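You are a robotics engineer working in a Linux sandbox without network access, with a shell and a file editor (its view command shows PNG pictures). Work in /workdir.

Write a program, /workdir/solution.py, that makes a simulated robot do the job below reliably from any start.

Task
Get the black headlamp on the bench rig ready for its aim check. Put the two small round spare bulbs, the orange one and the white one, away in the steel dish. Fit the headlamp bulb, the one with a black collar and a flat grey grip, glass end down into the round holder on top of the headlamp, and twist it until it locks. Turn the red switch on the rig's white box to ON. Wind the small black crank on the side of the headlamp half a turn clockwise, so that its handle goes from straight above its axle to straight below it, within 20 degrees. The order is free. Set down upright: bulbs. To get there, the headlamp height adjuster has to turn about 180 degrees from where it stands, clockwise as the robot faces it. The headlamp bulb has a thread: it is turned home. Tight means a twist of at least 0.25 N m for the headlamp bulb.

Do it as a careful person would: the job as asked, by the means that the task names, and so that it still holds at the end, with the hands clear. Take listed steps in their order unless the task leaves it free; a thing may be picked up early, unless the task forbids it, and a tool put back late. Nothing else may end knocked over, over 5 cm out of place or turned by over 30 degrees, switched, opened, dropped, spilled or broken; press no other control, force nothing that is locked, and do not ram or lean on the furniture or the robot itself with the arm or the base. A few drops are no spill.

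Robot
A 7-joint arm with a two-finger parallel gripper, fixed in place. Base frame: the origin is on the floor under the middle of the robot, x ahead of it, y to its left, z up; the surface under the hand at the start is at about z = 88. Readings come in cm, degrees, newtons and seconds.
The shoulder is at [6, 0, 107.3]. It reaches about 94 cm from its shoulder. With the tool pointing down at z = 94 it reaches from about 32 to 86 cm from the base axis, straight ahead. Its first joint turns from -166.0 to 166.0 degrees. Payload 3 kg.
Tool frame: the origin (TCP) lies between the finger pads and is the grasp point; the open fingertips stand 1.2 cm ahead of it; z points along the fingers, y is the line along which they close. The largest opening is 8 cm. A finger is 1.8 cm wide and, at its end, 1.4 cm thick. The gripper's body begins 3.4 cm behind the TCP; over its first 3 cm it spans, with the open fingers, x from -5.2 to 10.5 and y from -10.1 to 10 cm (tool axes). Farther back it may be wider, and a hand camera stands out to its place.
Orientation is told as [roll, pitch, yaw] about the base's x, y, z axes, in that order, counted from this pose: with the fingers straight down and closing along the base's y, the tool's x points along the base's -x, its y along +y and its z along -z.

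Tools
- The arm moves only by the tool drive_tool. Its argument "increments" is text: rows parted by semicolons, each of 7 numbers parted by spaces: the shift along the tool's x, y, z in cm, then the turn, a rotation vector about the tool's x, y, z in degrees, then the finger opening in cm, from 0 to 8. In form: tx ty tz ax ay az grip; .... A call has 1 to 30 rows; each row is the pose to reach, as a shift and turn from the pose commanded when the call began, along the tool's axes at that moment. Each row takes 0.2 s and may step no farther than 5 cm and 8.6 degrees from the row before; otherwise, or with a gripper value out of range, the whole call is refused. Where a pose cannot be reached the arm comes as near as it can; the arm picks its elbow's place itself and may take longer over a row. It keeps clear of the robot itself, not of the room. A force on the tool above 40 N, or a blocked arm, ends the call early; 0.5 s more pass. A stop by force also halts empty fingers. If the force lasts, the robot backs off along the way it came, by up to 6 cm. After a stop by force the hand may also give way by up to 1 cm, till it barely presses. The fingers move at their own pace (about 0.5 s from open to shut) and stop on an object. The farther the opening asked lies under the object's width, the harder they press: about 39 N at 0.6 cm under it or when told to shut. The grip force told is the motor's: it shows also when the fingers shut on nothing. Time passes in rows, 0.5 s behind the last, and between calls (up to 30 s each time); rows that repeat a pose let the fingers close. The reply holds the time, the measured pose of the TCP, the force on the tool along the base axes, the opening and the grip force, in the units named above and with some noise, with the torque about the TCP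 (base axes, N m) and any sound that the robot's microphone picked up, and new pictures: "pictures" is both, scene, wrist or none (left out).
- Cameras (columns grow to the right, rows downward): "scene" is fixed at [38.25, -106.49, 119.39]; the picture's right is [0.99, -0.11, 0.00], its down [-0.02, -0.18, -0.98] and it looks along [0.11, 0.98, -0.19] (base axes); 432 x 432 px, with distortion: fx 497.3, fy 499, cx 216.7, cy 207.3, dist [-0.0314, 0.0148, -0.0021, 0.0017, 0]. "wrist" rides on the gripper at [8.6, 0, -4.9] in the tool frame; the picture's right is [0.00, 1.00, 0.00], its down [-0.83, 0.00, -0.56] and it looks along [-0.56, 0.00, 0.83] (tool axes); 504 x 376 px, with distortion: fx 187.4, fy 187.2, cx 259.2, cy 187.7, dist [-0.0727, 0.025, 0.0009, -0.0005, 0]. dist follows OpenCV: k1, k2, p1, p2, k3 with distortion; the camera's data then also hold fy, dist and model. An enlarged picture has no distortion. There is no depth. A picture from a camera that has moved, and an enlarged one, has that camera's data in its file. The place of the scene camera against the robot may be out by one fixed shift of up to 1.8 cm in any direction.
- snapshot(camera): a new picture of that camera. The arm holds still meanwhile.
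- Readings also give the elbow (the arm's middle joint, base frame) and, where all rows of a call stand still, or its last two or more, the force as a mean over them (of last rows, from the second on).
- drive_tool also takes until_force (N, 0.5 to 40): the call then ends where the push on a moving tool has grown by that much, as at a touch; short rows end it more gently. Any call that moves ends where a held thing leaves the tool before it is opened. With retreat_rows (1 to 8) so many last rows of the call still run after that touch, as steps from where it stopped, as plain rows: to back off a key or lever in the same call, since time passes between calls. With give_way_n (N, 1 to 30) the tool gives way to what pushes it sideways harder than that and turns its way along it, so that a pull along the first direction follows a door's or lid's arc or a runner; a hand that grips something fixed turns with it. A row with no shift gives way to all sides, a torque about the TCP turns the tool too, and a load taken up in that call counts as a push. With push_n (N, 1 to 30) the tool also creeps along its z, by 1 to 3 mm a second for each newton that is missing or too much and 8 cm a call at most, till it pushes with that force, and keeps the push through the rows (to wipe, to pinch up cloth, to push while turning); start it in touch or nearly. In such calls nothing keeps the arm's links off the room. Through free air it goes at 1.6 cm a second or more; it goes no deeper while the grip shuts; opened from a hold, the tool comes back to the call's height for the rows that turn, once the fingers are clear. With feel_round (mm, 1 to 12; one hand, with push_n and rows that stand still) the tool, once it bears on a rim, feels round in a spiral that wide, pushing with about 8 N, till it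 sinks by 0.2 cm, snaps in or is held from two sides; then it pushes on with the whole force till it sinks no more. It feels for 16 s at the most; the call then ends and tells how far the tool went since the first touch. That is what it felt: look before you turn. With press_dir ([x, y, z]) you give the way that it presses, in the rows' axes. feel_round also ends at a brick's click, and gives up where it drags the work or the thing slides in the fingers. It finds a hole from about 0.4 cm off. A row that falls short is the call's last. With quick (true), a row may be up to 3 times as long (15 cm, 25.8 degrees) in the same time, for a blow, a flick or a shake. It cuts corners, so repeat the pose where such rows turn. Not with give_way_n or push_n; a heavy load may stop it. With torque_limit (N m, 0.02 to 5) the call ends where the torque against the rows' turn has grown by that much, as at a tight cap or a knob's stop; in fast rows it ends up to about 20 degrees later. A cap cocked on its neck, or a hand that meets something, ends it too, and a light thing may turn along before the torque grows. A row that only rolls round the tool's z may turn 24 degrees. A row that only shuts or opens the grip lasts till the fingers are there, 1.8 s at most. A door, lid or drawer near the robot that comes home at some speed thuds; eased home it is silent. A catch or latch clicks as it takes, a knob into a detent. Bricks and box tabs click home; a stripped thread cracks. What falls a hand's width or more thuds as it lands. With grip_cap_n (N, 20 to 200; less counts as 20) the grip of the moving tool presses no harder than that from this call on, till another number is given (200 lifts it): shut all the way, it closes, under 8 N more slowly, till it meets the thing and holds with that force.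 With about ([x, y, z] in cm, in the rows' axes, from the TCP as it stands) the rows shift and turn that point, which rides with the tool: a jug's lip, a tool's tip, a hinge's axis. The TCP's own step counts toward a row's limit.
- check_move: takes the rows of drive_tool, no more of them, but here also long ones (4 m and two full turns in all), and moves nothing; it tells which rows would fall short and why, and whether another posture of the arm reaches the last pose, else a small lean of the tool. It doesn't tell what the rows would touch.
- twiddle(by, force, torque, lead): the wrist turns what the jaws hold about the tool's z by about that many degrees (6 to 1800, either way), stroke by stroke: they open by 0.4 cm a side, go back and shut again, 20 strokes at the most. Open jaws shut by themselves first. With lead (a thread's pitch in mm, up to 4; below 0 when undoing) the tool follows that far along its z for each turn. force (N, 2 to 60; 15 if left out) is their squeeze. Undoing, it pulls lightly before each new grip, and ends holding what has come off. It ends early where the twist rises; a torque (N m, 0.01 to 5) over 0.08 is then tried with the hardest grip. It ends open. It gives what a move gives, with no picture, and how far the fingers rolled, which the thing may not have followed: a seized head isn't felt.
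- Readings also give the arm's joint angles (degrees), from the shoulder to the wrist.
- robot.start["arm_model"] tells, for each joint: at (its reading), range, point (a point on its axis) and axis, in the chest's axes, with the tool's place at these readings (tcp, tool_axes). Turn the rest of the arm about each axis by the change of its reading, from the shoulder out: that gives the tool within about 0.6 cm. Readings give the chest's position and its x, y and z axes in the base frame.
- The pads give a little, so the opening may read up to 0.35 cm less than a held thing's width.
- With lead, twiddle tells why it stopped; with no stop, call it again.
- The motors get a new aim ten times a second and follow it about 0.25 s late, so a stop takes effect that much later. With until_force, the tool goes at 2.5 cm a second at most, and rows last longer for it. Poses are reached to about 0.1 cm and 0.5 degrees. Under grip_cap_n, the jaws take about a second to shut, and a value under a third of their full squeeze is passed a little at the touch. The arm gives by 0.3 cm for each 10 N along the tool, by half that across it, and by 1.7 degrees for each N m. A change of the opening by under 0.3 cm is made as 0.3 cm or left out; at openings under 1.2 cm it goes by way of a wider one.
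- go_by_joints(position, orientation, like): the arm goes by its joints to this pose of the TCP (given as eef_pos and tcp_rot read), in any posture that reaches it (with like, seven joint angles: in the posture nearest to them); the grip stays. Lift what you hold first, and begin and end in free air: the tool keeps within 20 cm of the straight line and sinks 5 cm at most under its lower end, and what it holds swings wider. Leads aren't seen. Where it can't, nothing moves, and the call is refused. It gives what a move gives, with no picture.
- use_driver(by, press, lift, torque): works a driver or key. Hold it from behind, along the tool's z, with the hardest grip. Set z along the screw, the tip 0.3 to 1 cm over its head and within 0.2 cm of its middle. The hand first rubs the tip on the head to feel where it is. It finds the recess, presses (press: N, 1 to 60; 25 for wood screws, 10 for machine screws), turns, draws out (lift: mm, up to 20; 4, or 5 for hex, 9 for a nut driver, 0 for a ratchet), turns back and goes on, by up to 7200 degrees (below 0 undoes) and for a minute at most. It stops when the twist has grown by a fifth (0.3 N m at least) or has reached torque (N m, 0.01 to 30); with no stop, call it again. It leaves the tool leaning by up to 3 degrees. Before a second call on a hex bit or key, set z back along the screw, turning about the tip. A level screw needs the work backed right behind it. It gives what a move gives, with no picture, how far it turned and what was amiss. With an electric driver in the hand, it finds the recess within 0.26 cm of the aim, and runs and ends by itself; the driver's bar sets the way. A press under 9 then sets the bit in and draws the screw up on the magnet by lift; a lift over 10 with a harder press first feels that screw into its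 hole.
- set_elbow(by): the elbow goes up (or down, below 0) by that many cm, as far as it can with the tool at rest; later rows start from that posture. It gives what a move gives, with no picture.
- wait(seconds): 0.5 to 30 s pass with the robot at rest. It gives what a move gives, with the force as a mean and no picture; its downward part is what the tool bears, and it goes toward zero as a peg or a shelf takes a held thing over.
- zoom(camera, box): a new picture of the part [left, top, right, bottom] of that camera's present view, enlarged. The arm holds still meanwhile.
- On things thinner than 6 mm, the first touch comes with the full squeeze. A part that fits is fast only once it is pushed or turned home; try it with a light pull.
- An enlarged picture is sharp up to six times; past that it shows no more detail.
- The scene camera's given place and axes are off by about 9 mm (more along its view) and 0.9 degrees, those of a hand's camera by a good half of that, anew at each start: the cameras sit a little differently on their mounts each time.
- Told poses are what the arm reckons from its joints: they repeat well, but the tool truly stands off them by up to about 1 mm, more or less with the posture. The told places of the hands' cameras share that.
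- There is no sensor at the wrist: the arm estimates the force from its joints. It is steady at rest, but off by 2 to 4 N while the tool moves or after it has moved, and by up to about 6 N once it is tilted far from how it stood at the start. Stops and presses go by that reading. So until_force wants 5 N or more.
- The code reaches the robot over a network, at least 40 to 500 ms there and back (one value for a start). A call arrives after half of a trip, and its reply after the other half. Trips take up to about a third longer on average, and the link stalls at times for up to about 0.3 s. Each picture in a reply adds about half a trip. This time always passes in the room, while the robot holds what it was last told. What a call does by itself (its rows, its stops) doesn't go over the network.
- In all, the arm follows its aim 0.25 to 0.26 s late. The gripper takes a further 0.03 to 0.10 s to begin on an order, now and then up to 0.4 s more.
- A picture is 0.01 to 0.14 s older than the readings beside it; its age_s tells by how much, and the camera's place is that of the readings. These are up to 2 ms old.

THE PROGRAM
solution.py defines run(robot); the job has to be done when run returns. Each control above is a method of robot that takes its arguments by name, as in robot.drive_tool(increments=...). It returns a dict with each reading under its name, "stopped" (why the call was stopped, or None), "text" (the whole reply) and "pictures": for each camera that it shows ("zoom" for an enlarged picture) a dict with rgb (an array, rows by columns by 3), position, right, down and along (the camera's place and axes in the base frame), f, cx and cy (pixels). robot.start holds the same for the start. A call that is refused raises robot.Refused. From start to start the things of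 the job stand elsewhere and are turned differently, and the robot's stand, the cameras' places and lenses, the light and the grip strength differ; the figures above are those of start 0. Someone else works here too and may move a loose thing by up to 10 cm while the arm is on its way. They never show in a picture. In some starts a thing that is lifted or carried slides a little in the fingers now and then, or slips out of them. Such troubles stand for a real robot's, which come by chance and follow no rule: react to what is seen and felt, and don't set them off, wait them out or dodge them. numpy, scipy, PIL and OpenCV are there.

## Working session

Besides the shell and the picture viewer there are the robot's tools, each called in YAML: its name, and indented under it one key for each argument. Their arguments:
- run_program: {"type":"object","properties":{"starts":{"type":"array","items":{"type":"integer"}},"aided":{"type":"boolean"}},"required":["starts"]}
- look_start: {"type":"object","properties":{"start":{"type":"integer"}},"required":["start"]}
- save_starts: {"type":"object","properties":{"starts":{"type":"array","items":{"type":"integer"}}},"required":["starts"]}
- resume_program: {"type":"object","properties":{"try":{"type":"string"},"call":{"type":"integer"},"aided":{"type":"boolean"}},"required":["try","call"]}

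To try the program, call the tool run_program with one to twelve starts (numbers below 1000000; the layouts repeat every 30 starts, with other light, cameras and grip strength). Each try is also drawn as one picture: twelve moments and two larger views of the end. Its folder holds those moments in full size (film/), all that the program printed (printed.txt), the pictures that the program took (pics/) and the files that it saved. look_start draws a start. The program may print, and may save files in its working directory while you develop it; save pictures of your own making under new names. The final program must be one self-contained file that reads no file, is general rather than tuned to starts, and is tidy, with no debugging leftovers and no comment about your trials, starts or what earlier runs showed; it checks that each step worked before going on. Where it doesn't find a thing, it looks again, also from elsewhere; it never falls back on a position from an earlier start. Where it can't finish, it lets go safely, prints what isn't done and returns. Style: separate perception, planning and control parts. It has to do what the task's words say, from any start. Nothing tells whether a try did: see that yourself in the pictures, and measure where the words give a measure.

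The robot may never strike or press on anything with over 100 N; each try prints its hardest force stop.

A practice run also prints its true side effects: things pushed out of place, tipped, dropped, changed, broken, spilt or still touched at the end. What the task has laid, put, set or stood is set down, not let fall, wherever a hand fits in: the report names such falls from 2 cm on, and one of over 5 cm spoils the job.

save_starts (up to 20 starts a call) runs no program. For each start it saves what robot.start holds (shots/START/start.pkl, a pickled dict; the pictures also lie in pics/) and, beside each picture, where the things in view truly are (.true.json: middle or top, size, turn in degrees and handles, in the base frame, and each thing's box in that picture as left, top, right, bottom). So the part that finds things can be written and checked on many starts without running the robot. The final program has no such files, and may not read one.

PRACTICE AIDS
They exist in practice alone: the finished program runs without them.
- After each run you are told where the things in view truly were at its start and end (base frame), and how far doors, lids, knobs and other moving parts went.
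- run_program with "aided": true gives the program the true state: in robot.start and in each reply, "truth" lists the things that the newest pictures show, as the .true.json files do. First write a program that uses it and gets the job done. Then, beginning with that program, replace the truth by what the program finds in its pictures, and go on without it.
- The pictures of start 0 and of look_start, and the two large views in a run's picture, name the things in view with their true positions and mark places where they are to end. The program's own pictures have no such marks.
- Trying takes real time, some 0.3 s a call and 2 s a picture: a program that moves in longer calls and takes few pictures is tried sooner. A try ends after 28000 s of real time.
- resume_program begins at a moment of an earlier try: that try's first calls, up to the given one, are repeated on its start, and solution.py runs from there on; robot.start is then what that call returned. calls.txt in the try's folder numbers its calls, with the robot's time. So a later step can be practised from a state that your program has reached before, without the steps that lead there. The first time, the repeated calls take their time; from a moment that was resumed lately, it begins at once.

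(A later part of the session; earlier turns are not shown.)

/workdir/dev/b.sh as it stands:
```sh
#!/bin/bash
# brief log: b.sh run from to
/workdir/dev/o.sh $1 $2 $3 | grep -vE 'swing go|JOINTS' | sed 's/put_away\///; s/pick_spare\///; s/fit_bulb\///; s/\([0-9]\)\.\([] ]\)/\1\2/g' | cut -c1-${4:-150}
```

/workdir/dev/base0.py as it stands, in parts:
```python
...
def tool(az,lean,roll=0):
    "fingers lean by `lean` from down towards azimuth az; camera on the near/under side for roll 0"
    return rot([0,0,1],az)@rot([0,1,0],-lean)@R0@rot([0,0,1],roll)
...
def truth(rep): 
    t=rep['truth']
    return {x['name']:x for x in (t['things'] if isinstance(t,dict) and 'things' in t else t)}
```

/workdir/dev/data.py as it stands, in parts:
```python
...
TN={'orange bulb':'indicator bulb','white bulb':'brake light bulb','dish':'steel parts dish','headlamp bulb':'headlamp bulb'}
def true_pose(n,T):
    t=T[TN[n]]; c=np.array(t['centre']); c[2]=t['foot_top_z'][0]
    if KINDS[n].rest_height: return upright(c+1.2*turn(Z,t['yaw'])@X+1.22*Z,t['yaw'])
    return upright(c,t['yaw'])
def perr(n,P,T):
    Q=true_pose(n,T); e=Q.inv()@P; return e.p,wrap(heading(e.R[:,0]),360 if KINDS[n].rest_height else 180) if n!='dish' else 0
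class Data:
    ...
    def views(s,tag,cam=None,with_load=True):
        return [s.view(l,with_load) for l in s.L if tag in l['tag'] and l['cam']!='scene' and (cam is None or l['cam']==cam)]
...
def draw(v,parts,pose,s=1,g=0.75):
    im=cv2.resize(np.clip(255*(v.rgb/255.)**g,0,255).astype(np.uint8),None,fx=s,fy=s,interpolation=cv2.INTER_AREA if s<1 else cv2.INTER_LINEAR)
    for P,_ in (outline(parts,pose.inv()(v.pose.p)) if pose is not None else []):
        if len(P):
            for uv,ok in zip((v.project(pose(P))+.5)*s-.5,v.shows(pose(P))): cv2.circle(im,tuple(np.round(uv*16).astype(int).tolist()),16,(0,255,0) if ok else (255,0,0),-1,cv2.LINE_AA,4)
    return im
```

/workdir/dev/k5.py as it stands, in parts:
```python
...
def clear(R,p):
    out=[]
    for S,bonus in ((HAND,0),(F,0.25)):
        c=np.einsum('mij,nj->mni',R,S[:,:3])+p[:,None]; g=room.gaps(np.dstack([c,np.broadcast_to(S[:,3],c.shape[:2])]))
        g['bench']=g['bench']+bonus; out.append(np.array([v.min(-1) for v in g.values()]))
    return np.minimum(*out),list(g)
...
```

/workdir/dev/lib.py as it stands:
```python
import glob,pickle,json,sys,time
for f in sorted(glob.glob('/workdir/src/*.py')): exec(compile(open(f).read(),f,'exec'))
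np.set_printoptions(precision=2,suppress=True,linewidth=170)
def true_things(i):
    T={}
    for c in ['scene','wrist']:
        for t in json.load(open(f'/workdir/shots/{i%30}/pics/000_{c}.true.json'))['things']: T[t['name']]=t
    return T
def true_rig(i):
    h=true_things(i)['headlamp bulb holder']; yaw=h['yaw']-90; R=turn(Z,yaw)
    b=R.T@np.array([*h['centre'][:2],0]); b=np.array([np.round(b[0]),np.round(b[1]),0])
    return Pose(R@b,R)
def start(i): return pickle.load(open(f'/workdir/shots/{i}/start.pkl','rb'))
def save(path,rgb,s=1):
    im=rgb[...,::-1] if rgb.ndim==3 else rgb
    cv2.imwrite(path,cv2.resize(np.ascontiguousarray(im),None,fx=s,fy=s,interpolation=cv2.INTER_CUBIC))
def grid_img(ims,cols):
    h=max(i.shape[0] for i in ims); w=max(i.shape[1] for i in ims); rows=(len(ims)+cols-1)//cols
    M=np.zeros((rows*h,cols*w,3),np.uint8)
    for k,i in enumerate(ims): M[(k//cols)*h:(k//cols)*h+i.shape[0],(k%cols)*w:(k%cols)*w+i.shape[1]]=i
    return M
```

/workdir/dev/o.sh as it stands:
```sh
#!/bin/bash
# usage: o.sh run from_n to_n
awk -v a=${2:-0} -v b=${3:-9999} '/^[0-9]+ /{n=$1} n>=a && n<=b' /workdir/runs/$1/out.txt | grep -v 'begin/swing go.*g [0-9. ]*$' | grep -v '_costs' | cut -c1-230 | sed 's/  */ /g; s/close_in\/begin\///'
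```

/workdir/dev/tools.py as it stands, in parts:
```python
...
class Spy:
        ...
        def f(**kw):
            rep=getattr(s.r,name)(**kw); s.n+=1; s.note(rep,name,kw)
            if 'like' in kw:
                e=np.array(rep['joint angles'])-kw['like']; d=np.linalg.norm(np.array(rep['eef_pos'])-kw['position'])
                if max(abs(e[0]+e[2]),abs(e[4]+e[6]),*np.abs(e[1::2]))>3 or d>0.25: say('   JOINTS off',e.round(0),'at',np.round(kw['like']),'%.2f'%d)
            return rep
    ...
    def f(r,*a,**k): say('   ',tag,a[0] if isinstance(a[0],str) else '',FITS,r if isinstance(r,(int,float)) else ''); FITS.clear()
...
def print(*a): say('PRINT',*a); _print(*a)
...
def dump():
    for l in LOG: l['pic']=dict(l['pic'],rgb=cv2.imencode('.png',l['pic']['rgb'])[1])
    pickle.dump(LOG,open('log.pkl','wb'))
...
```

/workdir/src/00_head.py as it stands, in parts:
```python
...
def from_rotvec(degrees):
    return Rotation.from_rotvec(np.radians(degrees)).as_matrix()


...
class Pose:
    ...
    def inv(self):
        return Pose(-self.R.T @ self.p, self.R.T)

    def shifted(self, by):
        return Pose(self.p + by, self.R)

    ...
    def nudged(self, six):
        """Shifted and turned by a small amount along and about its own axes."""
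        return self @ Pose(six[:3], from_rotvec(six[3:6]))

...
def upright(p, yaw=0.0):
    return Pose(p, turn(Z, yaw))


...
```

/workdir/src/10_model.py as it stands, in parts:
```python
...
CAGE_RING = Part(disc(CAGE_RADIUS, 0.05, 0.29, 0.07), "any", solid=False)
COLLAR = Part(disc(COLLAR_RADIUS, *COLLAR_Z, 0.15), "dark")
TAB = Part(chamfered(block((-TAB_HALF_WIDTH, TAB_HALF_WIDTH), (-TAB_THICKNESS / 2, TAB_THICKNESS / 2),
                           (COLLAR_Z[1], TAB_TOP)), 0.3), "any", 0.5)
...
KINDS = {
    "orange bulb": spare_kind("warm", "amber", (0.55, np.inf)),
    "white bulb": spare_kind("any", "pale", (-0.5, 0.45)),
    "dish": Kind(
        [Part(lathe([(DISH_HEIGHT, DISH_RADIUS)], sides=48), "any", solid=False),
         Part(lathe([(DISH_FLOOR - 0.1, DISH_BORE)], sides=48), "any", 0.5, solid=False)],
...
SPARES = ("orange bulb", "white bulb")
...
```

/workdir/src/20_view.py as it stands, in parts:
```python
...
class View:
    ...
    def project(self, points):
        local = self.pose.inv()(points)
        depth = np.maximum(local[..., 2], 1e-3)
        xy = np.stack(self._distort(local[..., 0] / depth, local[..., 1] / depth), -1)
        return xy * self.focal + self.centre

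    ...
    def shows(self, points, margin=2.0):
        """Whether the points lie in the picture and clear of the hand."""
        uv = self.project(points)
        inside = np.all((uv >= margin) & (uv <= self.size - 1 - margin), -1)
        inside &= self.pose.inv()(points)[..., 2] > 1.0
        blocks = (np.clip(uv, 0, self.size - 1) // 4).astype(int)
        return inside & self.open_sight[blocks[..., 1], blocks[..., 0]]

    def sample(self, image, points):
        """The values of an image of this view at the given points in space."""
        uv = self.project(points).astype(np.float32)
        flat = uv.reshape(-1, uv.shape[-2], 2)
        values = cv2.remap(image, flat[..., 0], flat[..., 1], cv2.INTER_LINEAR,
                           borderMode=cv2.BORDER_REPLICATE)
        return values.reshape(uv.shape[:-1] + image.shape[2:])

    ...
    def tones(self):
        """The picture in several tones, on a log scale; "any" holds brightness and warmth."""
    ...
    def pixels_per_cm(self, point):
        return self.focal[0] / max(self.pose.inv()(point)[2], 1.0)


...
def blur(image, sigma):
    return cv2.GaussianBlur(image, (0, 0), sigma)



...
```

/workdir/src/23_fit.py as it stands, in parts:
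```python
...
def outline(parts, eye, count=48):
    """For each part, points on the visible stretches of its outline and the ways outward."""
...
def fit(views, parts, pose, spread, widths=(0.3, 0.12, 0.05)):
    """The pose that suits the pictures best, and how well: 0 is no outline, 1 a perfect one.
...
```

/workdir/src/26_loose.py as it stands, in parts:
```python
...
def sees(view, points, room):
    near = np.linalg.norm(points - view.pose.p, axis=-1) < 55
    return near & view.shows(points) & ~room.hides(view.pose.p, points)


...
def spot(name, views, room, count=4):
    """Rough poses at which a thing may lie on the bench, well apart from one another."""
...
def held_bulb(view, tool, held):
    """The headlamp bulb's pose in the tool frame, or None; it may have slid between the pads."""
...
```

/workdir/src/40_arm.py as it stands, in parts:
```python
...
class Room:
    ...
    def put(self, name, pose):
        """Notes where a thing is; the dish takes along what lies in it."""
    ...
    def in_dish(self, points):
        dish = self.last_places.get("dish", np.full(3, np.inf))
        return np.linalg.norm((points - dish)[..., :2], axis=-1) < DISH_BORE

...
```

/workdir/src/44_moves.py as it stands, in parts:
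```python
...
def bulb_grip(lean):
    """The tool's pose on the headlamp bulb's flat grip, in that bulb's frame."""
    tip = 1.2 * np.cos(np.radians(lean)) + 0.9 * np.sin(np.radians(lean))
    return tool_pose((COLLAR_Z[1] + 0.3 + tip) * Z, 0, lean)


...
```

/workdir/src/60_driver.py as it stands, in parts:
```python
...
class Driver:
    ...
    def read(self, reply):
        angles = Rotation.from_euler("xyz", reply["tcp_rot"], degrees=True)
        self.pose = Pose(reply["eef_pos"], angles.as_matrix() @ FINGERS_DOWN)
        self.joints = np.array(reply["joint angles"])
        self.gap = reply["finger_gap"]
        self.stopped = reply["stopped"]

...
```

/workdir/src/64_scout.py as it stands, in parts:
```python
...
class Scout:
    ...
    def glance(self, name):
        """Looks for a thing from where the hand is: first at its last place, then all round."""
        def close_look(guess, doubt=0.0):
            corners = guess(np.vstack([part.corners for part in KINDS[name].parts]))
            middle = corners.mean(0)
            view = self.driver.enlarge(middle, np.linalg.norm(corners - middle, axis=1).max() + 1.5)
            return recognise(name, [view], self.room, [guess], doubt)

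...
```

```bash
cd /workdir && dev/o.sh 021_start19 28 50 | cut -c1-260; echo ======; dev/b.sh 021_start20 28 130 170 | grep -v 'twist\|set_fingers'
```

```text
28 39s set_up/survey/go/begin/swing/swing go [-35.32 12.66 114.14] az-48 l7 F [-0. -1. 2.] T [ 0.18 -0.05 -0.02] g 8.01 0.1
29 41s set_up/survey/go/begin/swing/swing go [-34.05 16.07 122.01] az0 l5 F [-1. -0. 1.] T [-0.01 -0.26 0.05] g 8.01 0.1
 calibrate_mount [] 574
 RIG err [ 0.03 -0.06 0. ] -0.04
31 44s set_up/close_up/go/begin/swing/swing go [-24.22 9.14 121.12] az0 l5 F [ 0. -0. 2.] T [-0. 0.1 0.15] g 8.01 0.0
32 46s set_up/close_up/go/begin/swing/swing go [-15.99 0.06 120.07] az0 l15 F [-0. 0. 1.] T [-0.11 -0.01 0.13] g 8.01 0.1
34 48s set_up/close_up/go/begin/swing/swing go [-11.72 -4.6 119.3 ] az22 l15 F [-2. -2. 2.] T [ 0.13 -0.01 0.23] g 8.01 0.1
35 50s set_up/close_up/go/begin/swing/swing go [ -8.03 -9.92 118.06] az45 l20 F [2. 2. 1.] T [-0.21 0.17 0.04] g 8.01 0.1
37 52s set_up/close_up/go/begin/swing/swing go [-13.52 -22.43 114.33] az24 l29 F [1. 1. 0.] T [-0.14 0.23 0.12] g 8.01 0.2
38 54s set_up/close_up/go/begin/swing/swing go [-23.87 -33.93 109.96] az0 l35 F [-0. 1. 4.] T [-0.23 0.2 0.07] g 8.01 0.1
39 56s set_up/close_up/go/begin/swing/swing go [-23.95 -34. 104.06] az0 l35 F [-1. 0. 1.] T [-0.16 0.11 0.03] g 8.01 0.1
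 measure_rig [0.66, 0.65] 
 RIG err [-0.01 -0.08 0. ] -0.27
 recognise orange bulb [0.68, 0.43, 0.22, 0.22] 
 NOTE orange bulb [-42.96 24.42 89.22] -102 err [0.2 0.04 0. ] 2 tilt 0
 recognise white bulb [0.65, 0.39, 0.63, 0.23] 
 NOTE white bulb [-30.13 38.85 89.22] 42 err [ 0.01 -0.03 0. ] 1 tilt 0
 recognise dish [0.55, 0.16, 0.22, 0.23] 
 NOTE dish [-32.63 -28.51 88. ] -45 err [-0.05 -0.09 -0. ] -1 tilt 0
 recognise headlamp bulb [0.58, 0.18, 0.21, 0.44] 
 NOTE headlamp bulb [-31.94 -5.15 88. ] 90 err [0.09 0.05 0. ] 0 tilt 0
 plan ['close_in', 'begin'] c0.6 cl2.0
41 66s fit_bulb/swing/swing go [-24.88 -18.09 102.46] az45 l25 F [ 1. -0. 2.] T [-0.08 0.26 0.1 ] g 8.01 0.1
42 67s fit_bulb/swing/swing go [-31.97 -5.2 100.43] az91 l20 F [-0. -2. 2.] T [ 0.24 -0.14 0.13] g 8.01 0.1
 recognise headlamp bulb [0.64] 
 NOTE headlamp bulb [-31.95 -5.18 88. ] 91 err [0.12 0.04 0. ] 1 tilt 0
44 70s fit_bulb/take/reach/set_fingers dr [-31.94 -5.13 100.45] az90 l20 F [-0. -2. 2.] T [ 0.23 -0.13 0.13] g 4.0 0.1
45 73s fit_bulb/take/reach dr [-31.93 -5.15 93.44] az91 l20 F [ 0. -1. 3.] T [ 0.19 -0.12 0.16] g 4.0 0.1
46 75s fit_bulb/take/set_fingers dr [-31.93 -5.15 93.44] az91 l20 F [ 0. -1. 3.] T [ 0.17 -0.1 0.18] g 1.21 39.5
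47 77s fit_bulb/take/back_out dr [-31.99 -5.16 100.47] az91 l20 F [ 0. -0. 1.] T [0.04 0.06 0.22] g 1.21 39.1
 plan ['line_up_bulb', 'begin'] c0.0 cl1.6
48 78s fit_bulb/line_up_bulb/begin/swing/swing go [-31.92 -7.04 105.35] az91 l20 F [-1. -1. 1.] T [-0.02 -0.13 0.03] g 0.0 29.9 stopped: the held thing left the tool; the commanded pose is now the measured one
 JOINTS off [ 0. 0. 0. 1. 0. -2. -0.] at [ 28. -15. -7. 136. 18. 68. -123.] 0.79
PRINT Trying to fit the headlamp bulb: the arm stopped on its way (the held thing left the tool; the commanded pose is now the measured one).
49 82s fit_bulb/close_in/search/go/begin/swing/swing go [-31.65 -7.32 104.34] az45 l10 F [ 0. -0. 2.] T [0.02 0.09 0.16] g 0.0 30.7
50 85s fit_bulb/close_in/search/go/begin/swing/swing go [-30.86 -7.11 104.03] az-0 l0 F [ 1. -1. 0.] T [ 0.01 -0.02 0.08] g 0.0 31.1
 recognise headlamp bulb [0.31, 0.21, 0.21, 0.26, 0.34, 0.17] 
 NOTE headlamp bulb None None 
======
 calibrate_mount [] 503
 RIG err [-0.08 0.07 0 ] 0.39
 measure_rig [0.7, 0.64] 
 RIG err [0.06 0.1 0 ] -0.15
 recognise orange bulb [0.56, 0.4, 0.2, 0.2] 
 NOTE orange bulb [-26.03 -10.57 89.22] -100 err [0.13 0.11 0 ] 2 tilt 0
 recognise white bulb [0.55, 0.48, 0.38, 0.46] 
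 NOTE white bulb [-47.09 22.09 89.22] 115 err [0.11 0.07 0 ] 3 tilt 0
 recognise dish [0.49, 0.21, 0.25, 0.24] 
 NOTE dish [-25.33 -23.23 88 ] 45 err [-0.22 -0.33 0 ] 35 tilt 0
 recognise headlamp bulb [0.55, 0.2, 0.18, 0.44] 
 NOTE headlamp bulb [-32.01 -5.12 88 ] 90 err [-0.11 0.02 0 ] -0 tilt 0
 plan ['close_in', 'begin'] c7.3 cl1.6
 recognise headlamp bulb [0.59] 
 NOTE headlamp bulb [-32.01 -5.13 88 ] 90 err [-0.09 0.03 0 ] 0 tilt 0
44 62s take/reach dr [-31.97 -5.15 93.54] az83 l35 F [ 2 -1 2] T [-0.04 0.2 0.12] g 4.0 0.0
46 66s take/back_out dr [-32.04 -5.12 100.49] az83 l35 F [3 1 0] T [-0.15 0.3 0.1 ] g 1.21 42.7
 plan ['line_up_bulb', 'begin'] c4.4 cl1.9
 held_bulb [0.51, 0.4, 0.51, 0.4, 0.51, 0.4] 
 HELD None None 
 plan ['lay_aside', 'begin'] c0.0 cl4.2
60 93s line_up_bulb/lay_aside/set_down dr [-32.98 4.95 93.54] az45 l35 F [ 1 -1 4] T [-0.09 0.23 0.2 ] g 1.21 43.4 stopped in row 30: the force on the tool changed by as 
61 95s line_up_bulb/lay_aside/set_down dr [-32.99 4.94 93.54] az45 l35 F [ 1 -1 3] T [-0.11 0.23 0.19] g 1.21 42.9
63 98s line_up_bulb/lay_aside/set_down dr [-33.05 5.02 100.61] az45 l35 F [ 3 -2 -1] T [0.2 0.16 0.27] g 3.19 0.1
PRINT Trying to fit the headlamp bulb: the headlamp bulb does not sit well in the fingers.
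 plan ['close_in', 'begin'] c6.3 cl1.6
 recognise headlamp bulb [0.62] 
 NOTE headlamp bulb [-33.02 4.99 88 ] 46 err [-0.06 -0 -0 ] 1 tilt 0
67 107s take/reach dr [-33.04 4.97 93.51] az46 l35 F [1 0 2] T [-0.12 0.2 0.11] g 4.0 0.0
69 110s take/back_out dr [-33.04 4.94 100.54] az46 l35 F [ 3 -1 2] T [0.05 0.28 0.34] g 1.21 43.1
 plan ['line_up_bulb', 'begin'] c4.2 cl1.9
 held_bulb [0.5, 0.44, 0.5, 0.44, 0.5, 0.44] 
 HELD None None 
 plan ['lay_aside', 'begin'] c0.0 cl4.2
85 140s line_up_bulb/lay_aside/set_down dr [-33.04 4.88 93.5 ] az45 l35 F [ 1 -0 9] T [-0.17 0.51 0.16] g 1.21 43.3
86 141s line_up_bulb/lay_aside/set_down dr [-33.03 4.89 93.5 ] az45 l35 F [ 2 -0 9] T [-0.16 0.56 0.18] g 1.21 42.9
87 142s line_up_bulb/lay_aside/set_down dr [-33.01 4.9 93.59] az45 l35 F [ 2 -1 2] T [-0.03 0.3 0.36] g 1.21 43.1
89 146s line_up_bulb/lay_aside/set_down dr [-33.03 4.94 100.69] az45 l35 F [ 2 0 -1] T [0.03 0.04 0.17] g 3.19 0.0
PRINT Trying to fit the headlamp bulb: the headlamp bulb does not sit well in the fingers.
 plan ['close_in', 'begin'] c6.3 cl1.6
 recognise headlamp bulb [0.63] 
 NOTE headlamp bulb [-33.01 4.93 88.07] 46 err [-0.01 -0.06 0.07] 1 tilt 0
93 154s take/reach dr [-32.98 4.97 93.55] az46 l35 F [ 1 -2 4] T [0.03 0.27 0.3 ] g 4.0 0.1
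95 158s take/back_out dr [-33.05 4.96 100.57] az46 l35 F [ 2 -2 1] T [0.11 0.17 0.12] g 1.21 43.0
 plan ['line_up_bulb', 'begin'] c4.4 cl1.8
 held_bulb [0.51, 0.45, 0.5, 0.41, 0.47, 0.3] 
 HELD [ 0.28 0.12 -0.33] [0 2.89 0 ] true-seen [-0.3 0.08 0.16] tilt 0
 plan ['line_up_bulb', 'begin'] c3.7 cl2.7
 held_bulb [0.49, 0.46, 0.48, 0.46, 0.4, 0.28] 
 HELD [-0.14 0.06 0.25] [-0 -3.01 -0 ] true-seen [-0.28 0.02 -0.15] tilt 3
 plan ['line_up_bulb', 'begin'] c4.2 cl1.9
 held_bulb [0.51, 0.5, 0.51, 0.5, 0.51, 0.42] 
 HELD [-0.05 0.05 -0 ] [-0 -0.05 -0 ] true-seen [-0.05 -0.02 -0.04] tilt 0
108 176s seat_bulb/settle dr [ -0.04 -0.02 113.76] az44 l35 F [ 3 -1 3] T [-0.02 0.41 0.25] g 1.21 42.9
109 177s seat_bulb/settle dr [ 0.06 -0.03 113.64] az44 l35 F [ 3 -1 2] T [-0.04 0.38 0.35] g 1.21 42.8
110 178s seat_bulb/settle dr [ -0.05 -0.01 113.64] az44 l35 F [ 4 -1 2] T [-0.11 0.48 0.28] g 1.21 42.6
111 183s seat_bulb dr [ -0.03 -0.04 110.93] az44 l35 F [ 1 -1 2] T [-0.01 0.18 0.14] g 1.21 43.1 stopped in row 20: the force on the tool changed by as much as was asked;
112 185s seat_bulb dr [ -0.03 -0.04 110.93] az44 l35 F [ 1 -1 2] T [-0.03 0.08 0.27] g 1.21 43.7
125 202s fit_bulb dr [ -0.03 -0 114.99] az-52 l35 F [ 1 -2 -2] T [0.04 0.06 0.01] g 3.56 0.1
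 plan ['close_in', 'begin'] c1.2 cl2.4
 recognise orange bulb [0.6] 
 NOTE orange bulb [-26.07 -10.36 89.22] -101 err [-0.07 0.04 0 ] 1 tilt 0
```

```bash
cd /workdir && dev/b.sh 021_start20 140 260 170 | grep -v 'twist\|set_fingers' | head -60; cat > /tmp/a.py <<'E'
exec(open('/workdir/dev/data.py').read())
D=Data('021_start20'); ims=[]
for v in D.views('bulb_in_hand',with_load=False)[:3]:
    ims.append(draw(v,[CAGE_RING,COLLAR,TAB],None,1))
D=Data('021_start19')
for v in D.views('fit_bulb/close_in/search')[:3]:
    print(v.n,v.tag,v.truth['headlamp bulb']); ims.append(draw(v,[],None,1))
save('/tmp/a.png',grid_img(ims,3))
E
python3 /tmp/a.py
```

```text
140 230s set_down dr [-25 -25.2 91.03] az-75 l0 F [1 0 5] T [-0.03 0.14 -0.1 ] g 2.36 21.2
141 231s set_down dr [-25 -25.22 91.03] az-75 l0 F [ 1 -0 1] T [ 0.01 0.16 -0.07] g 2.36 21.4
143 234s set_down dr [-25.02 -25.14 94.66] az-75 l0 F [ 2 0 -0] T [-0.01 0.3 -0.09] g 3.47 0.0
 recognise dish [0.42] 
 recognise dish [0.45, 0.45, 0.23, 0.2, 0.18, 0.2] 
 recognise dish [0.41] 
 NOTE dish [-25.2 -23.38 88 ] 45 err [-0.32 -0.16 0 ] 35 tilt 0
 recognise orange bulb [0.51] 
 recognise orange bulb [0.56, 0.56, 0.31, 0.21, 0.21, 0.2, 0.21] 
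 recognise orange bulb [0.51] 
 NOTE orange bulb [-24.93 -25.07 90.68] 105 err [ 0.15 -0.17 0.06] 1 tilt 0
 plan ['close_in', 'begin'] c1.4 cl2.4
 recognise white bulb [0.47] 
 recognise white bulb [0.46, 0.46, 0.26, 0.27, 0.24, 0.22, 0.1] 
 recognise white bulb [0.46] 
 NOTE white bulb [-46.99 22.14 89.22] 113 err [ 0.12 -0.04 0 ] 1 tilt 0
159 250s take/reach dr [-46.93 22.13 89.57] az113 l0 F [1 0 1] T [-0.12 0.19 0.01] g 3.97 0.1
161 254s take/back_out dr [-47.02 22.12 94.59] az113 l0 F [ 1 0 -0] T [-0.06 0.14 -0.07] g 2.36 16.9
 plan ['close_in', 'begin'] c2.3 cl1.0
 recognise dish [0.48] 
 NOTE dish [-25.5 -23.36 88 ] 45 err [-0.02 -0.24 0 ] 35 tilt 0
167 265s set_down dr [-25.98 -21.57 90.96] az-75 l0 F [ 1 -0 6] T [ 0.1 0.17 -0.01] g 2.36 16.7
168 266s set_down dr [-25.99 -21.57 90.96] az-75 l0 F [ 1 -0 2] T [ 0.08 0.15 -0.02] g 2.36 17.0
170 269s set_down dr [-25.98 -21.6 94.7 ] az-75 l0 F [-0 -2 0] T [ 0.18 -0.01 -0.04] g 3.47 0.0
 recognise dish [0.42] 
 recognise dish [0.47, 0.47, 0.25, 0.2, 0.17] 
 recognise dish [0.43] 
 NOTE dish [-25.22 -23.67 88 ] 45 err [-0.25 0.12 0 ] 35 tilt 0
 recognise white bulb [0.36] 
 recognise white bulb [0.55, 0.34, 0.29, 0.31, 0.33, 0.22, 0.35] 
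 recognise white bulb [0.53] 
 NOTE white bulb [-25.94 -21.46 90.63] -77 err [-0.02 0.12 0.01] -1 tilt 0
 axle_angle [0.73, 0.73, 0.15, 0.34] -40.51053711675229
 plan ['turn_switch', 'begin'] c2.3 cl1.4
183 282s turn_switch/work/reach dr [-16.89 -33.56 96.6 ] az0 l52 F [ 2 -2 2] T [0.08 0.18 0.07] g 3.97 0.0
186 290s turn_switch/work dr [-16.95 -34.7 96.54] az0 l62 F [ 7 -5 3] T [-0.35 0.34 0.21] g 1.05 38.9 heard: click
188 294s turn_switch/work dr [-20.74 -37.41 99.15] az0 l62 F [ 5 -2 2] T [-0.02 0.4 0.46] g 3.97 0.1
 axle_angle [0.11, 0.73, 0.73, 0.73] 44.24116360168439
 axle_angle [0.52, 0.52, 0.52, 0.51, 0.52] 0.40818993275034066
 plan ['wind_crank', 'begin'] c0.4 cl1.4
199 308s wind_crank/work/reach dr [-19.95 -1.03 102.75] az-0 l45 F [-1 -2 2] T [0.25 0.14 0.11] g 4.56 0.1
202 315s wind_crank/work dr [-19.95 -4.39 100.95] az0 l45 F [ 1 -4 3] T [-0.04 0.12 0.29] g 2.11 43.0
204 318s wind_crank/work dr [-23.13 -6.55 104.78] az0 l45 F [ 4 -0 2] T [-0.11 0.4 0.2 ] g 4.53 0.1
 plan ['wind_crank', 'begin'] c0.6 cl1.4
210 328s wind_crank/work/reach dr [-19.97 -4.34 100.85] az0 l45 F [-1 -2 1] T [ 0.22 -0.05 0.12] g 4.53 0.1
213 334s wind_crank/work dr [-19.98 -4.48 97.17] az0 l45 F [ 3 -6 6] T [0.04 0.59 0.66] g 2.11 42.3
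215 338s wind_crank/work dr [-23.15 -6.55 100.93] az0 l45 F [ 2 -1 3] T [-0.01 0.26 0.16] g 4.53 0.1
 plan ['wind_crank', 'begin'] c0.7 cl1.4
224 353s wind_crank/work/reach dr [-20 -4.28 97.1 ] az0 l45 F [ 1 -1 1] T [ 0.03 0.13 -0.07] g 4.53 0.1
227 360s wind_crank/work dr [-20.01 -1.18 95.29] az0 l45 F [ 1 -6 2] T [0.15 0.35 0.53] g 2.11 42.3
229 363s wind_crank/work dr [-23.19 -3.17 99.14] az0 l45 F [ 3 -1 1] T [-0.06 0.2 0.34] g 4.53 0.0
 axle_angle [0.54, 0.54, 0.56, 0.61, 0.54] 179.44402610364503
 recognise dish [0.4] 
 recognise dish [0.46, 0.46, 0.23, 0.26, 0.2, 0.17, 0.19] 
 recognise dish [0.4] 
 NOTE dish [-25.2 -23.6 88 ] 45 err [-0.28 0.05 0 ] 35 tilt 0
 recognise orange bulb [0.52] 
 NOTE orange bulb [-24.96 -25.04 90.68] 105 err [ 0.18 -0.16 0.06] 1 tilt 0
 recognise dish [0.41] 
 recognise dish [0.46, 0.46, 0.23, 0.25, 0.15, 0.2] 
51 fit_bulb/close_in/search/glance/look {'name': 'headlamp bulb', 'centre': [53.8, 22.4, 90.0], 'size': [3.9, 3.9, 6.3], 'yaw': 162.0, 'tilt': 90, 'foot_top_z': [87.8, 92.2]}
53 fit_bulb/close_in/search/survey/look {'name': 'headlamp bulb', 'centre': [53.8, 22.4, 90.0], 'size': [3.9, 3.9, 6.3], 'yaw': 162.0, 'tilt': 90, 'foot_top_z': [87.8, 92.2]}
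56 fit_bulb/close_in/search/survey/look {'name': 'headlamp bulb', 'centre': [53.8, 22.4, 90.0], 'size': [3.9, 3.9, 6.3], 'yaw': 162.0, 'tilt': 90, 'foot_top_z': [87.8, 92.2]}
```

View /tmp/a.png

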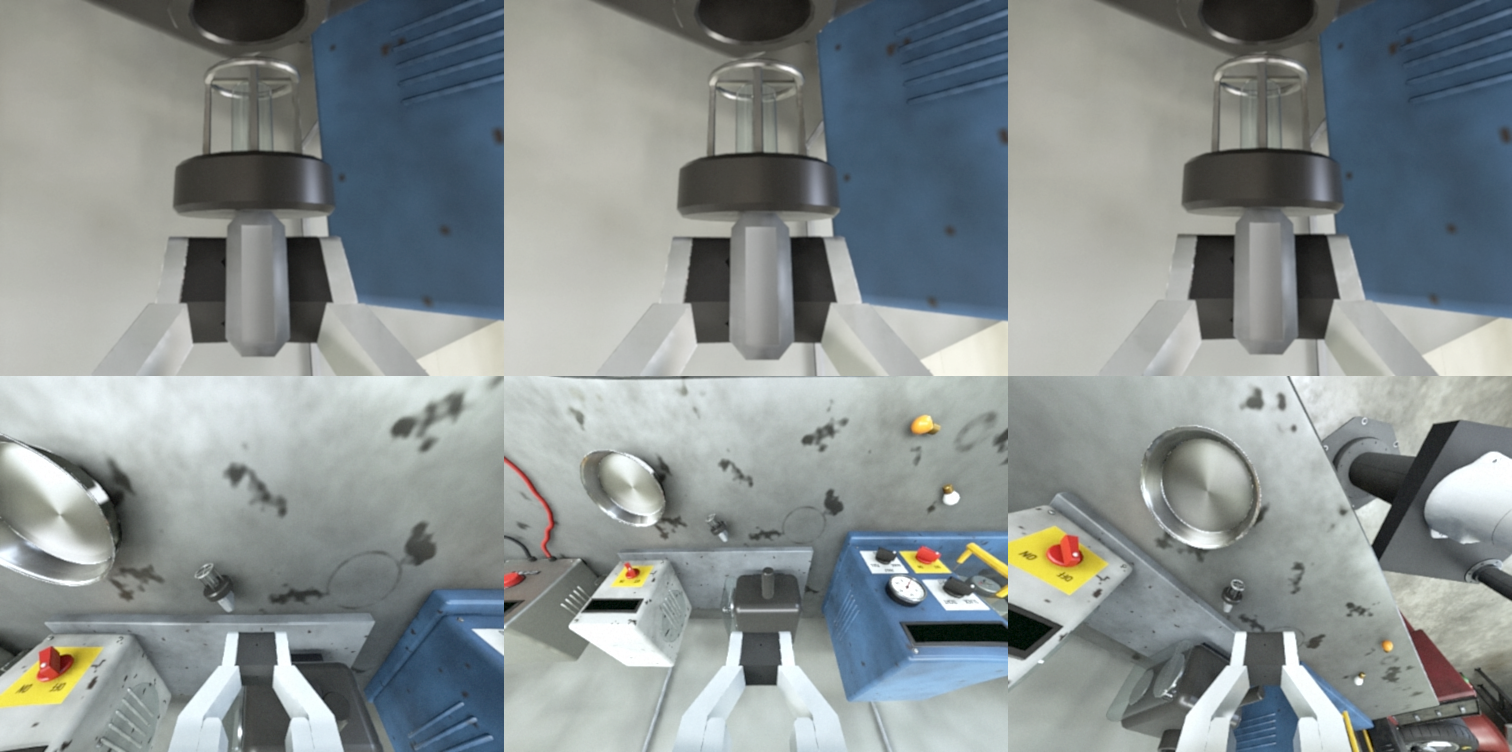

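```bash
cd /workdir
cat > dev/q1.py <<'E'
exec(open('/workdir/dev/data.py').read())
def raw(views,parts,pose,width,changes):
    """per part: list of steps for each change"""
    out=[[] for _ in parts]; turns=from_rotvec(changes[:,3:])
    for view in views:
        for k,(points,outward) in enumerate(outline(parts,pose.inv()(view.pose.p))):
            seen=view.shows(pose(points))
            if seen.sum()>3:
                scale=view.pixels_per_cm(pose(points[seen]).mean(0)); reach=max(width,1.2/scale)*outward[seen]
                image=blur(view.tones[parts[k].tone],max(0.6*width*scale,0.7))
                P=np.vstack([points[seen]-reach,points[seen]+reach])
                moved=pose(np.einsum("mij,nj->mni",turns,P)+changes[:,None,:3])
                inner,outer=np.split(view.sample(image,moved),2,axis=1)
                out[k].append(np.linalg.norm(inner-outer,axis=-1) if image.ndim==3 else inner-outer)
    return [np.hstack(o).astype(np.float16) if o else np.zeros((len(changes),0)) for o in out]
CH=np.zeros((9,6)); a=np.radians(np.arange(8)*45+20); CH[1:,0]=0.55*np.cos(a); CH[1:,1]=0.55*np.sin(a)
def entry(D,name,views,guess,T,mode,n):
    kind=KINDS[name]; room=D.room
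    seeing=[v for v in views if sees(v,guess(kind.parts[0].corners),room).mean()>0.4]
    if not seeing: return
    pose,q=fit(seeing,kind.parts,guess,(0.4,0.4,0,0,0,12 if len(kind.yaws)>1 else 0))
    warmth=np.median([v.sample(v.tones['warm'],pose(kind.marks[0][1])) for v in seeing])
    e,ea=perr(name,pose,T) if TN[name] in T else (np.full(3,99.),0)
    R.append(dict(run=D.i,n=n,name=name,mode=mode,q=q,warm=warmth,err=np.linalg.norm(e[:2]),ea=ea,at=room.rig.inv()(pose.p),dish=bool(room.in_dish(pose.p)),
      raw={w:raw(seeing,kind.parts,pose,w,CH) for w in (0.05,0.08,0.12)},std=np.mean([v.tones['light'].std() for v in seeing])))
for run in sys.argv[1:]:
    D=Data(run); R=[]; V=D.views('set_up/survey')[-8:]; T=[l for l in D.L if 'set_up' in l['tag']][-1]['truth']
    for name in KINDS:
        for g in spot(name,V,D.room): entry(D,name,V,g,T,'survey',0)
    random=np.random.default_rng(1)
    for v in D.views('close_look'):
        T=v.truth; D.room.put('dish',true_pose('dish',T))
        for name in KINDS:
            if TN[name] not in T: continue
            P=true_pose(name,T); mid=P(np.vstack([p.corners for p in KINDS[name].parts]).mean(0))
            if np.linalg.norm(v.project(mid)-v.size/2)<70 and P.p[2]<91 and T[TN[name]]['tilt']==0 and (name=='dish')==(v.pixels_per_cm(mid)<30):
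                entry(D,name,[v],P.nudged(np.array([.1,.1,0,0,0,2])),T,'close',v.n)
                if name!='dish':
                    for other in KINDS:
                        if other!='dish':
                            g=upright(P.p*(X+Y)+random.normal(size=3)*(X+Y)*1.5+Z*(P.p[2]-KINDS[name].rest_height+KINDS[other].rest_height),random.uniform(0,360))
                            entry(D,other,[v],g,T,'close',v.n)
                else: entry(D,name,[v],P.shifted(random.normal(size=3)*(X+Y)*3),T,'close',v.n)
    pickle.dump(R,open(f'/tmp/q_{run}.pkl','wb'))
E
cat dev/par.sh; time timeout 570 dev/par.sh dev/q1.py $(cd runs; ls -d 019_* 020_* 021_*) | tail -5; ls /tmp/q_*
```

```text
#!/bin/bash
# par.sh script args... : split the args over two processes
s=$1; shift; a=(); b=(); k=0; for x in "$@"; do if ((k++%2)); then b+=($x); else a+=($x); fi; done
export OMP_NUM_THREADS=1 OPENBLAS_NUM_THREADS=1
python3 $s "${a[@]}" > /tmp/pa.txt 2>&1 & python3 $s "${b[@]}" > /tmp/pb.txt 2>&1; wait; cat /tmp/pa.txt /tmp/pb.txt
/tmp/q_019_start31.pkl
/tmp/q_019_start42.pkl
/tmp/q_019_start5.pkl
/tmp/q_019_start55.pkl
/tmp/q_020_start10.pkl
/tmp/q_020_start3.pkl
/tmp/q_020_start4.pkl
/tmp/q_020_start42.pkl
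/tmp/q_020_start6.pkl
/tmp/q_020_start8.pkl
/tmp/q_021_start14.pkl
/tmp/q_021_start16.pkl
/tmp/q_021_start18.pkl
/tmp/q_021_start19.pkl
/tmp/q_021_start20.pkl
/tmp/q_021_start22.pkl
real	1m30.677s
user	2m55.952s
sys	0m0.897s
```

```bash
cd /workdir && cat > dev/q2.py <<'E'
exec(open('/workdir/dev/lib.py').read())
R=[r for f in glob.glob('/tmp/q_*.pkl') for r in pickle.load(open(f,'rb'))]
def score(r,w,sat,base=0,pw=1):
    parts=KINDS[r['name']].parts; raw=[x.astype(float) for x in r['raw'][w]]
    n=np.array([x.shape[1]+4. for x in raw]); s=sat*(r['std'] if pw==0 else 1)
    c=np.array([(x/(np.abs(x)+s)).sum(1) for x in raw])/n[:,None]
    each=np.maximum(c[:,0]-base*np.maximum(c[:,1:].mean(1),0),0.01)
    return np.exp(np.average(np.log(each),weights=n*[p.weight for p in parts]))
for name in KINDS:
  for mode in ('survey','close'):
    S=[r for r in R if r['name']==name and r['mode']==mode and KINDS[name].warmth[0]<r['warm']<KINDS[name].warmth[1]]
    T=[r for r in S if r['err']<0.5 and (abs(r['ea'])<12 or name=='dish')]; F=[r for r in S if r['err']>1.0]
    print(name,mode,len(T),len(F),'mid',len(S)-len(T)-len(F))
    for v in ((0.05,.25),(0.12,.25),(0.08,.12),(0.05,.12,1),(0.08,.12,1),(0.08,.25,1),(0.08,.06,1),(0.12,.12,1),(0.08,.12,0.6)):
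        t=np.sort([score(r,*v) for r in T]); f=np.sort([score(r,*v) for r in F])
        print('  ',v,'T',t[:3],'%.2f'%np.median(t),'F',f[-3:], 'sep %.2f'%((t[1]-f[-2])/np.median(t)))
E
python3 dev/q2.py
```

```text
orange bulb survey 16 15 mid 0
   (0.05, 0.25) T [0.56 0.58 0.59] 0.63 F [0.44 0.45 0.45] sep 0.20
   (0.12, 0.25) T [0.56 0.58 0.59] 0.64 F [0.44 0.45 0.45] sep 0.20
   (0.08, 0.12) T [0.68 0.69 0.7 ] 0.75 F [0.56 0.57 0.57] sep 0.16
   (0.05, 0.12, 1) T [0.12 0.13 0.16] 0.27 F [0.16 0.16 0.2 ] sep -0.11
   (0.08, 0.12, 1) T [0.12 0.13 0.16] 0.27 F [0.16 0.16 0.2 ] sep -0.11
   (0.08, 0.25, 1) T [0.13 0.14 0.16] 0.26 F [0.13 0.14 0.18] sep 0.00
   (0.08, 0.06, 1) T [0.11 0.11 0.15] 0.25 F [0.17 0.19 0.22] sep -0.31
   (0.12, 0.12, 1) T [0.12 0.13 0.16] 0.26 F [0.16 0.16 0.2 ] sep -0.11
   (0.08, 0.12, 0.6) T [0.37 0.37 0.38] 0.46 F [0.32 0.32 0.35] sep 0.11
orange bulb close 64 13 mid 26
   (0.05, 0.25) T [0.5  0.51 0.51] 0.55 F [0.16 0.18 0.23] sep 0.61
   (0.12, 0.25) T [0.49 0.5  0.51] 0.64 F [0.24 0.27 0.36] sep 0.37
   (0.08, 0.12) T [0.54 0.58 0.58] 0.73 F [0.29 0.3  0.42] sep 0.38
   (0.05, 0.12, 1) T [0.46 0.48 0.51] 0.58 F [0.16 0.16 0.2 ] sep 0.55
   (0.08, 0.12, 1) T [0.43 0.43 0.48] 0.58 F [0.19 0.2  0.24] sep 0.39
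   (0.08, 0.25, 1) T [0.4  0.4  0.43] 0.50 F [0.13 0.14 0.18] sep 0.52
   (0.08, 0.06, 1) T [0.42 0.42 0.49] 0.62 F [0.23 0.26 0.29] sep 0.26
   (0.12, 0.12, 1) T [0.36 0.36 0.42] 0.53 F [0.21 0.23 0.25] sep 0.26
   (0.08, 0.12, 0.6) T [0.49 0.49 0.52] 0.64 F [0.22 0.23 0.31] sep 0.39
white bulb survey 16 35 mid 0
   (0.05, 0.25) T [0.55 0.58 0.59] 0.66 F [0.43 0.49 0.49] sep 0.14
   (0.12, 0.25) T [0.55 0.58 0.59] 0.66 F [0.43 0.49 0.49] sep 0.13
   (0.08, 0.12) T [0.7  0.71 0.71] 0.79 F [0.54 0.62 0.64] sep 0.10
   (0.05, 0.12, 1) T [0.08 0.12 0.16] 0.28 F [0.07 0.1  0.11] sep 0.09
   (0.08, 0.12, 1) T [0.08 0.12 0.16] 0.28 F [0.07 0.1  0.11] sep 0.09
   (0.08, 0.25, 1) T [0.1  0.14 0.18] 0.28 F [0.07 0.08 0.09] sep 0.19
   (0.08, 0.06, 1) T [0.07 0.09 0.13] 0.26 F [0.08 0.09 0.12] sep -0.01
   (0.12, 0.12, 1) T [0.08 0.12 0.16] 0.28 F [0.07 0.09 0.11] sep 0.10
   (0.08, 0.12, 0.6) T [0.34 0.4  0.41] 0.48 F [0.26 0.32 0.33] sep 0.16
white bulb close 70 47 mid 33
   (0.05, 0.25) T [0.38 0.44 0.46] 0.57 F [0.27 0.28 0.31] sep 0.28
   (0.12, 0.25) T [0.44 0.5  0.51] 0.63 F [0.35 0.38 0.43] sep 0.19
   (0.08, 0.12) T [0.5  0.59 0.62] 0.73 F [0.41 0.45 0.5 ] sep 0.19
   (0.05, 0.12, 1) T [0.33 0.39 0.4 ] 0.53 F [0.16 0.18 0.18] sep 0.39
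   (0.08, 0.12, 1) T [0.33 0.36 0.36] 0.52 F [0.16 0.17 0.18] sep 0.37
   (0.08, 0.25, 1) T [0.31 0.32 0.34] 0.47 F [0.14 0.15 0.15] sep 0.38
   (0.08, 0.06, 1) T [0.31 0.32 0.33] 0.51 F [0.17 0.18 0.2 ] sep 0.29
   (0.12, 0.12, 1) T [0.3 0.3 0.3] 0.46 F [0.16 0.17 0.2 ] sep 0.29
   (0.08, 0.12, 0.6) T [0.4  0.47 0.48] 0.61 F [0.28 0.29 0.31] sep 0.30
dish survey 16 43 mid 0
   (0.05, 0.25) T [0.49 0.52 0.54] 0.56 F [0.29 0.3  0.3 ] sep 0.39
   (0.12, 0.25) T [0.49 0.52 0.54] 0.56 F [0.29 0.3  0.3 ] sep 0.39
   (0.08, 0.12) T [0.64 0.67 0.69] 0.70 F [0.41 0.42 0.42] sep 0.35
   (0.05, 0.12, 1) T [0.08 0.09 0.09] 0.12 F [0.03 0.04 0.04] sep 0.43
   (0.08, 0.12, 1) T [0.08 0.09 0.09] 0.12 F [0.03 0.04 0.04] sep 0.43
   (0.08, 0.25, 1) T [0.08 0.08 0.09] 0.12 F [0.03 0.03 0.04] sep 0.44
   (0.08, 0.06, 1) T [0.07 0.07 0.08] 0.10 F [0.04 0.04 0.04] sep 0.31
   (0.12, 0.12, 1) T [0.08 0.09 0.09] 0.12 F [0.03 0.04 0.04] sep 0.42
   (0.08, 0.12, 0.6) T [0.3  0.32 0.33] 0.35 F [0.18 0.18 0.18] sep 0.40
dish close 214 67 mid 1
   (0.05, 0.25) T [0.26 0.3  0.3 ] 0.44 F [0.24 0.26 0.3 ] sep 0.09
   (0.12, 0.25) T [0.31 0.36 0.39] 0.48 F [0.31 0.31 0.31] sep 0.11
   (0.08, 0.12) T [0.39 0.46 0.48] 0.60 F [0.39 0.39 0.39] sep 0.13
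   (0.05, 0.12, 1) T [0.02 0.06 0.07] 0.22 F [0.06 0.06 0.06] sep -0.01
   (0.08, 0.12, 1) T [0.02 0.07 0.07] 0.20 F [0.06 0.06 0.07] sep 0.04
   (0.08, 0.25, 1) T [0.02 0.05 0.06] 0.17 F [0.05 0.05 0.06] sep -0.01
   (0.08, 0.06, 1) T [0.01 0.07 0.08] 0.19 F [0.06 0.06 0.07] sep 0.07
   (0.12, 0.12, 1) T [0.01 0.05 0.07] 0.16 F [0.05 0.05 0.06] sep 0.01
   (0.08, 0.12, 0.6) T [0.16 0.23 0.24] 0.36 F [0.19 0.19 0.19] sep 0.10
headlamp bulb survey 16 47 mid 0
   (0.05, 0.25) T [0.45 0.53 0.55] 0.60 F [0.43 0.44 0.44] sep 0.16
   (0.12, 0.25) T [0.45 0.53 0.55] 0.60 F [0.43 0.44 0.44] sep 0.16
   (0.08, 0.12) T [0.53 0.64 0.67] 0.71 F [0.58 0.58 0.58] sep 0.09
   (0.05, 0.12, 1) T [0.22 0.25 0.27] 0.30 F [0.12 0.12 0.15] sep 0.43
   (0.08, 0.12, 1) T [0.22 0.25 0.27] 0.30 F [0.12 0.12 0.15] sep 0.43
   (0.08, 0.25, 1) T [0.22 0.24 0.26] 0.29 F [0.1  0.1  0.12] sep 0.47
   (0.08, 0.06, 1) T [0.21 0.23 0.25] 0.28 F [0.13 0.13 0.17] sep 0.36
   (0.12, 0.12, 1) T [0.22 0.25 0.27] 0.30 F [0.12 0.12 0.15] sep 0.43
   (0.08, 0.12, 0.6) T [0.35 0.42 0.42] 0.47 F [0.3 0.3 0.3] sep 0.25
headlamp bulb close 30 114 mid 5
   (0.05, 0.25) T [0.47 0.5  0.52] 0.62 F [0.23 0.24 0.25] sep 0.42
   (0.12, 0.25) T [0.55 0.6  0.62] 0.65 F [0.31 0.31 0.36] sep 0.44
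   (0.08, 0.12) T [0.65 0.67 0.68] 0.75 F [0.38 0.39 0.42] sep 0.37
   (0.05, 0.12, 1) T [0.33 0.41 0.46] 0.58 F [0.16 0.18 0.19] sep 0.40
   (0.08, 0.12, 1) T [0.34 0.4  0.44] 0.56 F [0.17 0.19 0.19] sep 0.37
   (0.08, 0.25, 1) T [0.29 0.33 0.38] 0.50 F [0.14 0.15 0.16] sep 0.37
   (0.08, 0.06, 1) T [0.36 0.43 0.46] 0.56 F [0.2  0.2  0.22] sep 0.41
   (0.12, 0.12, 1) T [0.29 0.42 0.43] 0.50 F [0.17 0.18 0.18] sep 0.49
   (0.08, 0.12, 0.6) T [0.48 0.53 0.55] 0.64 F [0.27 0.27 0.28] sep 0.40
```

```bash
cd /workdir && cat > /tmp/a.py <<'E'
exec(open('/workdir/dev/data.py').read())
R=[r for f in glob.glob('/tmp/q_*.pkl') for r in pickle.load(open(f,'rb'))]
print([(r['run'],r['n'],round(r['q'],2),round(r['err'],2)) for r in R if r['name']=='dish' and r['mode']=='close' and r['err']<1 and r['q']<0.38])
print([(r['run'],r['n'],round(r['q'],2),r['dish']) for r in R if r['name']=='white bulb' and r['mode']=='close' and r['err']<.5 and abs(r['ea'])<12 and r['q']<0.5])
for n in SPARES+('headlamp bulb',): print(n,np.sort([r['q'] for r in R if r['name']==n and r['mode']=='close' and r['err']<1 and (r['err']>.5 or abs(r['ea'])>12)])[-6:])
ims=[]
for run,k in (('021_start20',2),('021_start20',4),('020_start6',0),('021_start14',0)):
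    D=Data(run); v=D.views('bulb_in_hand',with_load=False)[k]
    lean=np.degrees(np.arccos(-v.tool.R[2,2])); P=held_bulb(v,v.tool,bulb_grip(lean).inv())
    ims.append(draw(v,[CAGE_RING,COLLAR,TAB],P and v.tool@P,2)[40:740,250:770])
save('/tmp/a.png',grid_img(ims,4))
E
python3 /tmp/a.py
```

```text
[(55, 207, np.float64(0.3), np.float64(0.45)), (55, 210, np.float64(0.38), np.float64(0.16)), (19, 186, np.float64(0.3), np.float64(0.29)), (19, 525, np.float64(0.38), np.float64(0.3)), (19, 528, np.float64(0.36), np.float64(0.13)), (4, 178, np.float64(0.36), np.float64(0.31)), (20, 145, np.float64(0.24), np.float64(0.51)), (42, 166, np.float64(0.28), np.float64(0.39)), (14, 208, np.float64(0.37), np.float64(0.26)), (14, 210, np.float64(0.37), np.float64(0.33)), (18, 188, np.float64(0.38), np.float64(0.12))]
[(6, 93, np.float64(0.47), False), (6, 95, np.float64(0.47), False), (5, 207, np.float64(0.38), True), (20, 155, np.float64(0.47), False), (20, 157, np.float64(0.46), False), (20, 300, np.float64(0.44), True)]
orange bulb [0.13 0.13 0.14 0.14 0.14 0.22]
white bulb [0.23 0.33 0.34 0.35 0.35 0.36]
headlamp bulb [0.4  0.41 0.41 0.45 0.45]
```

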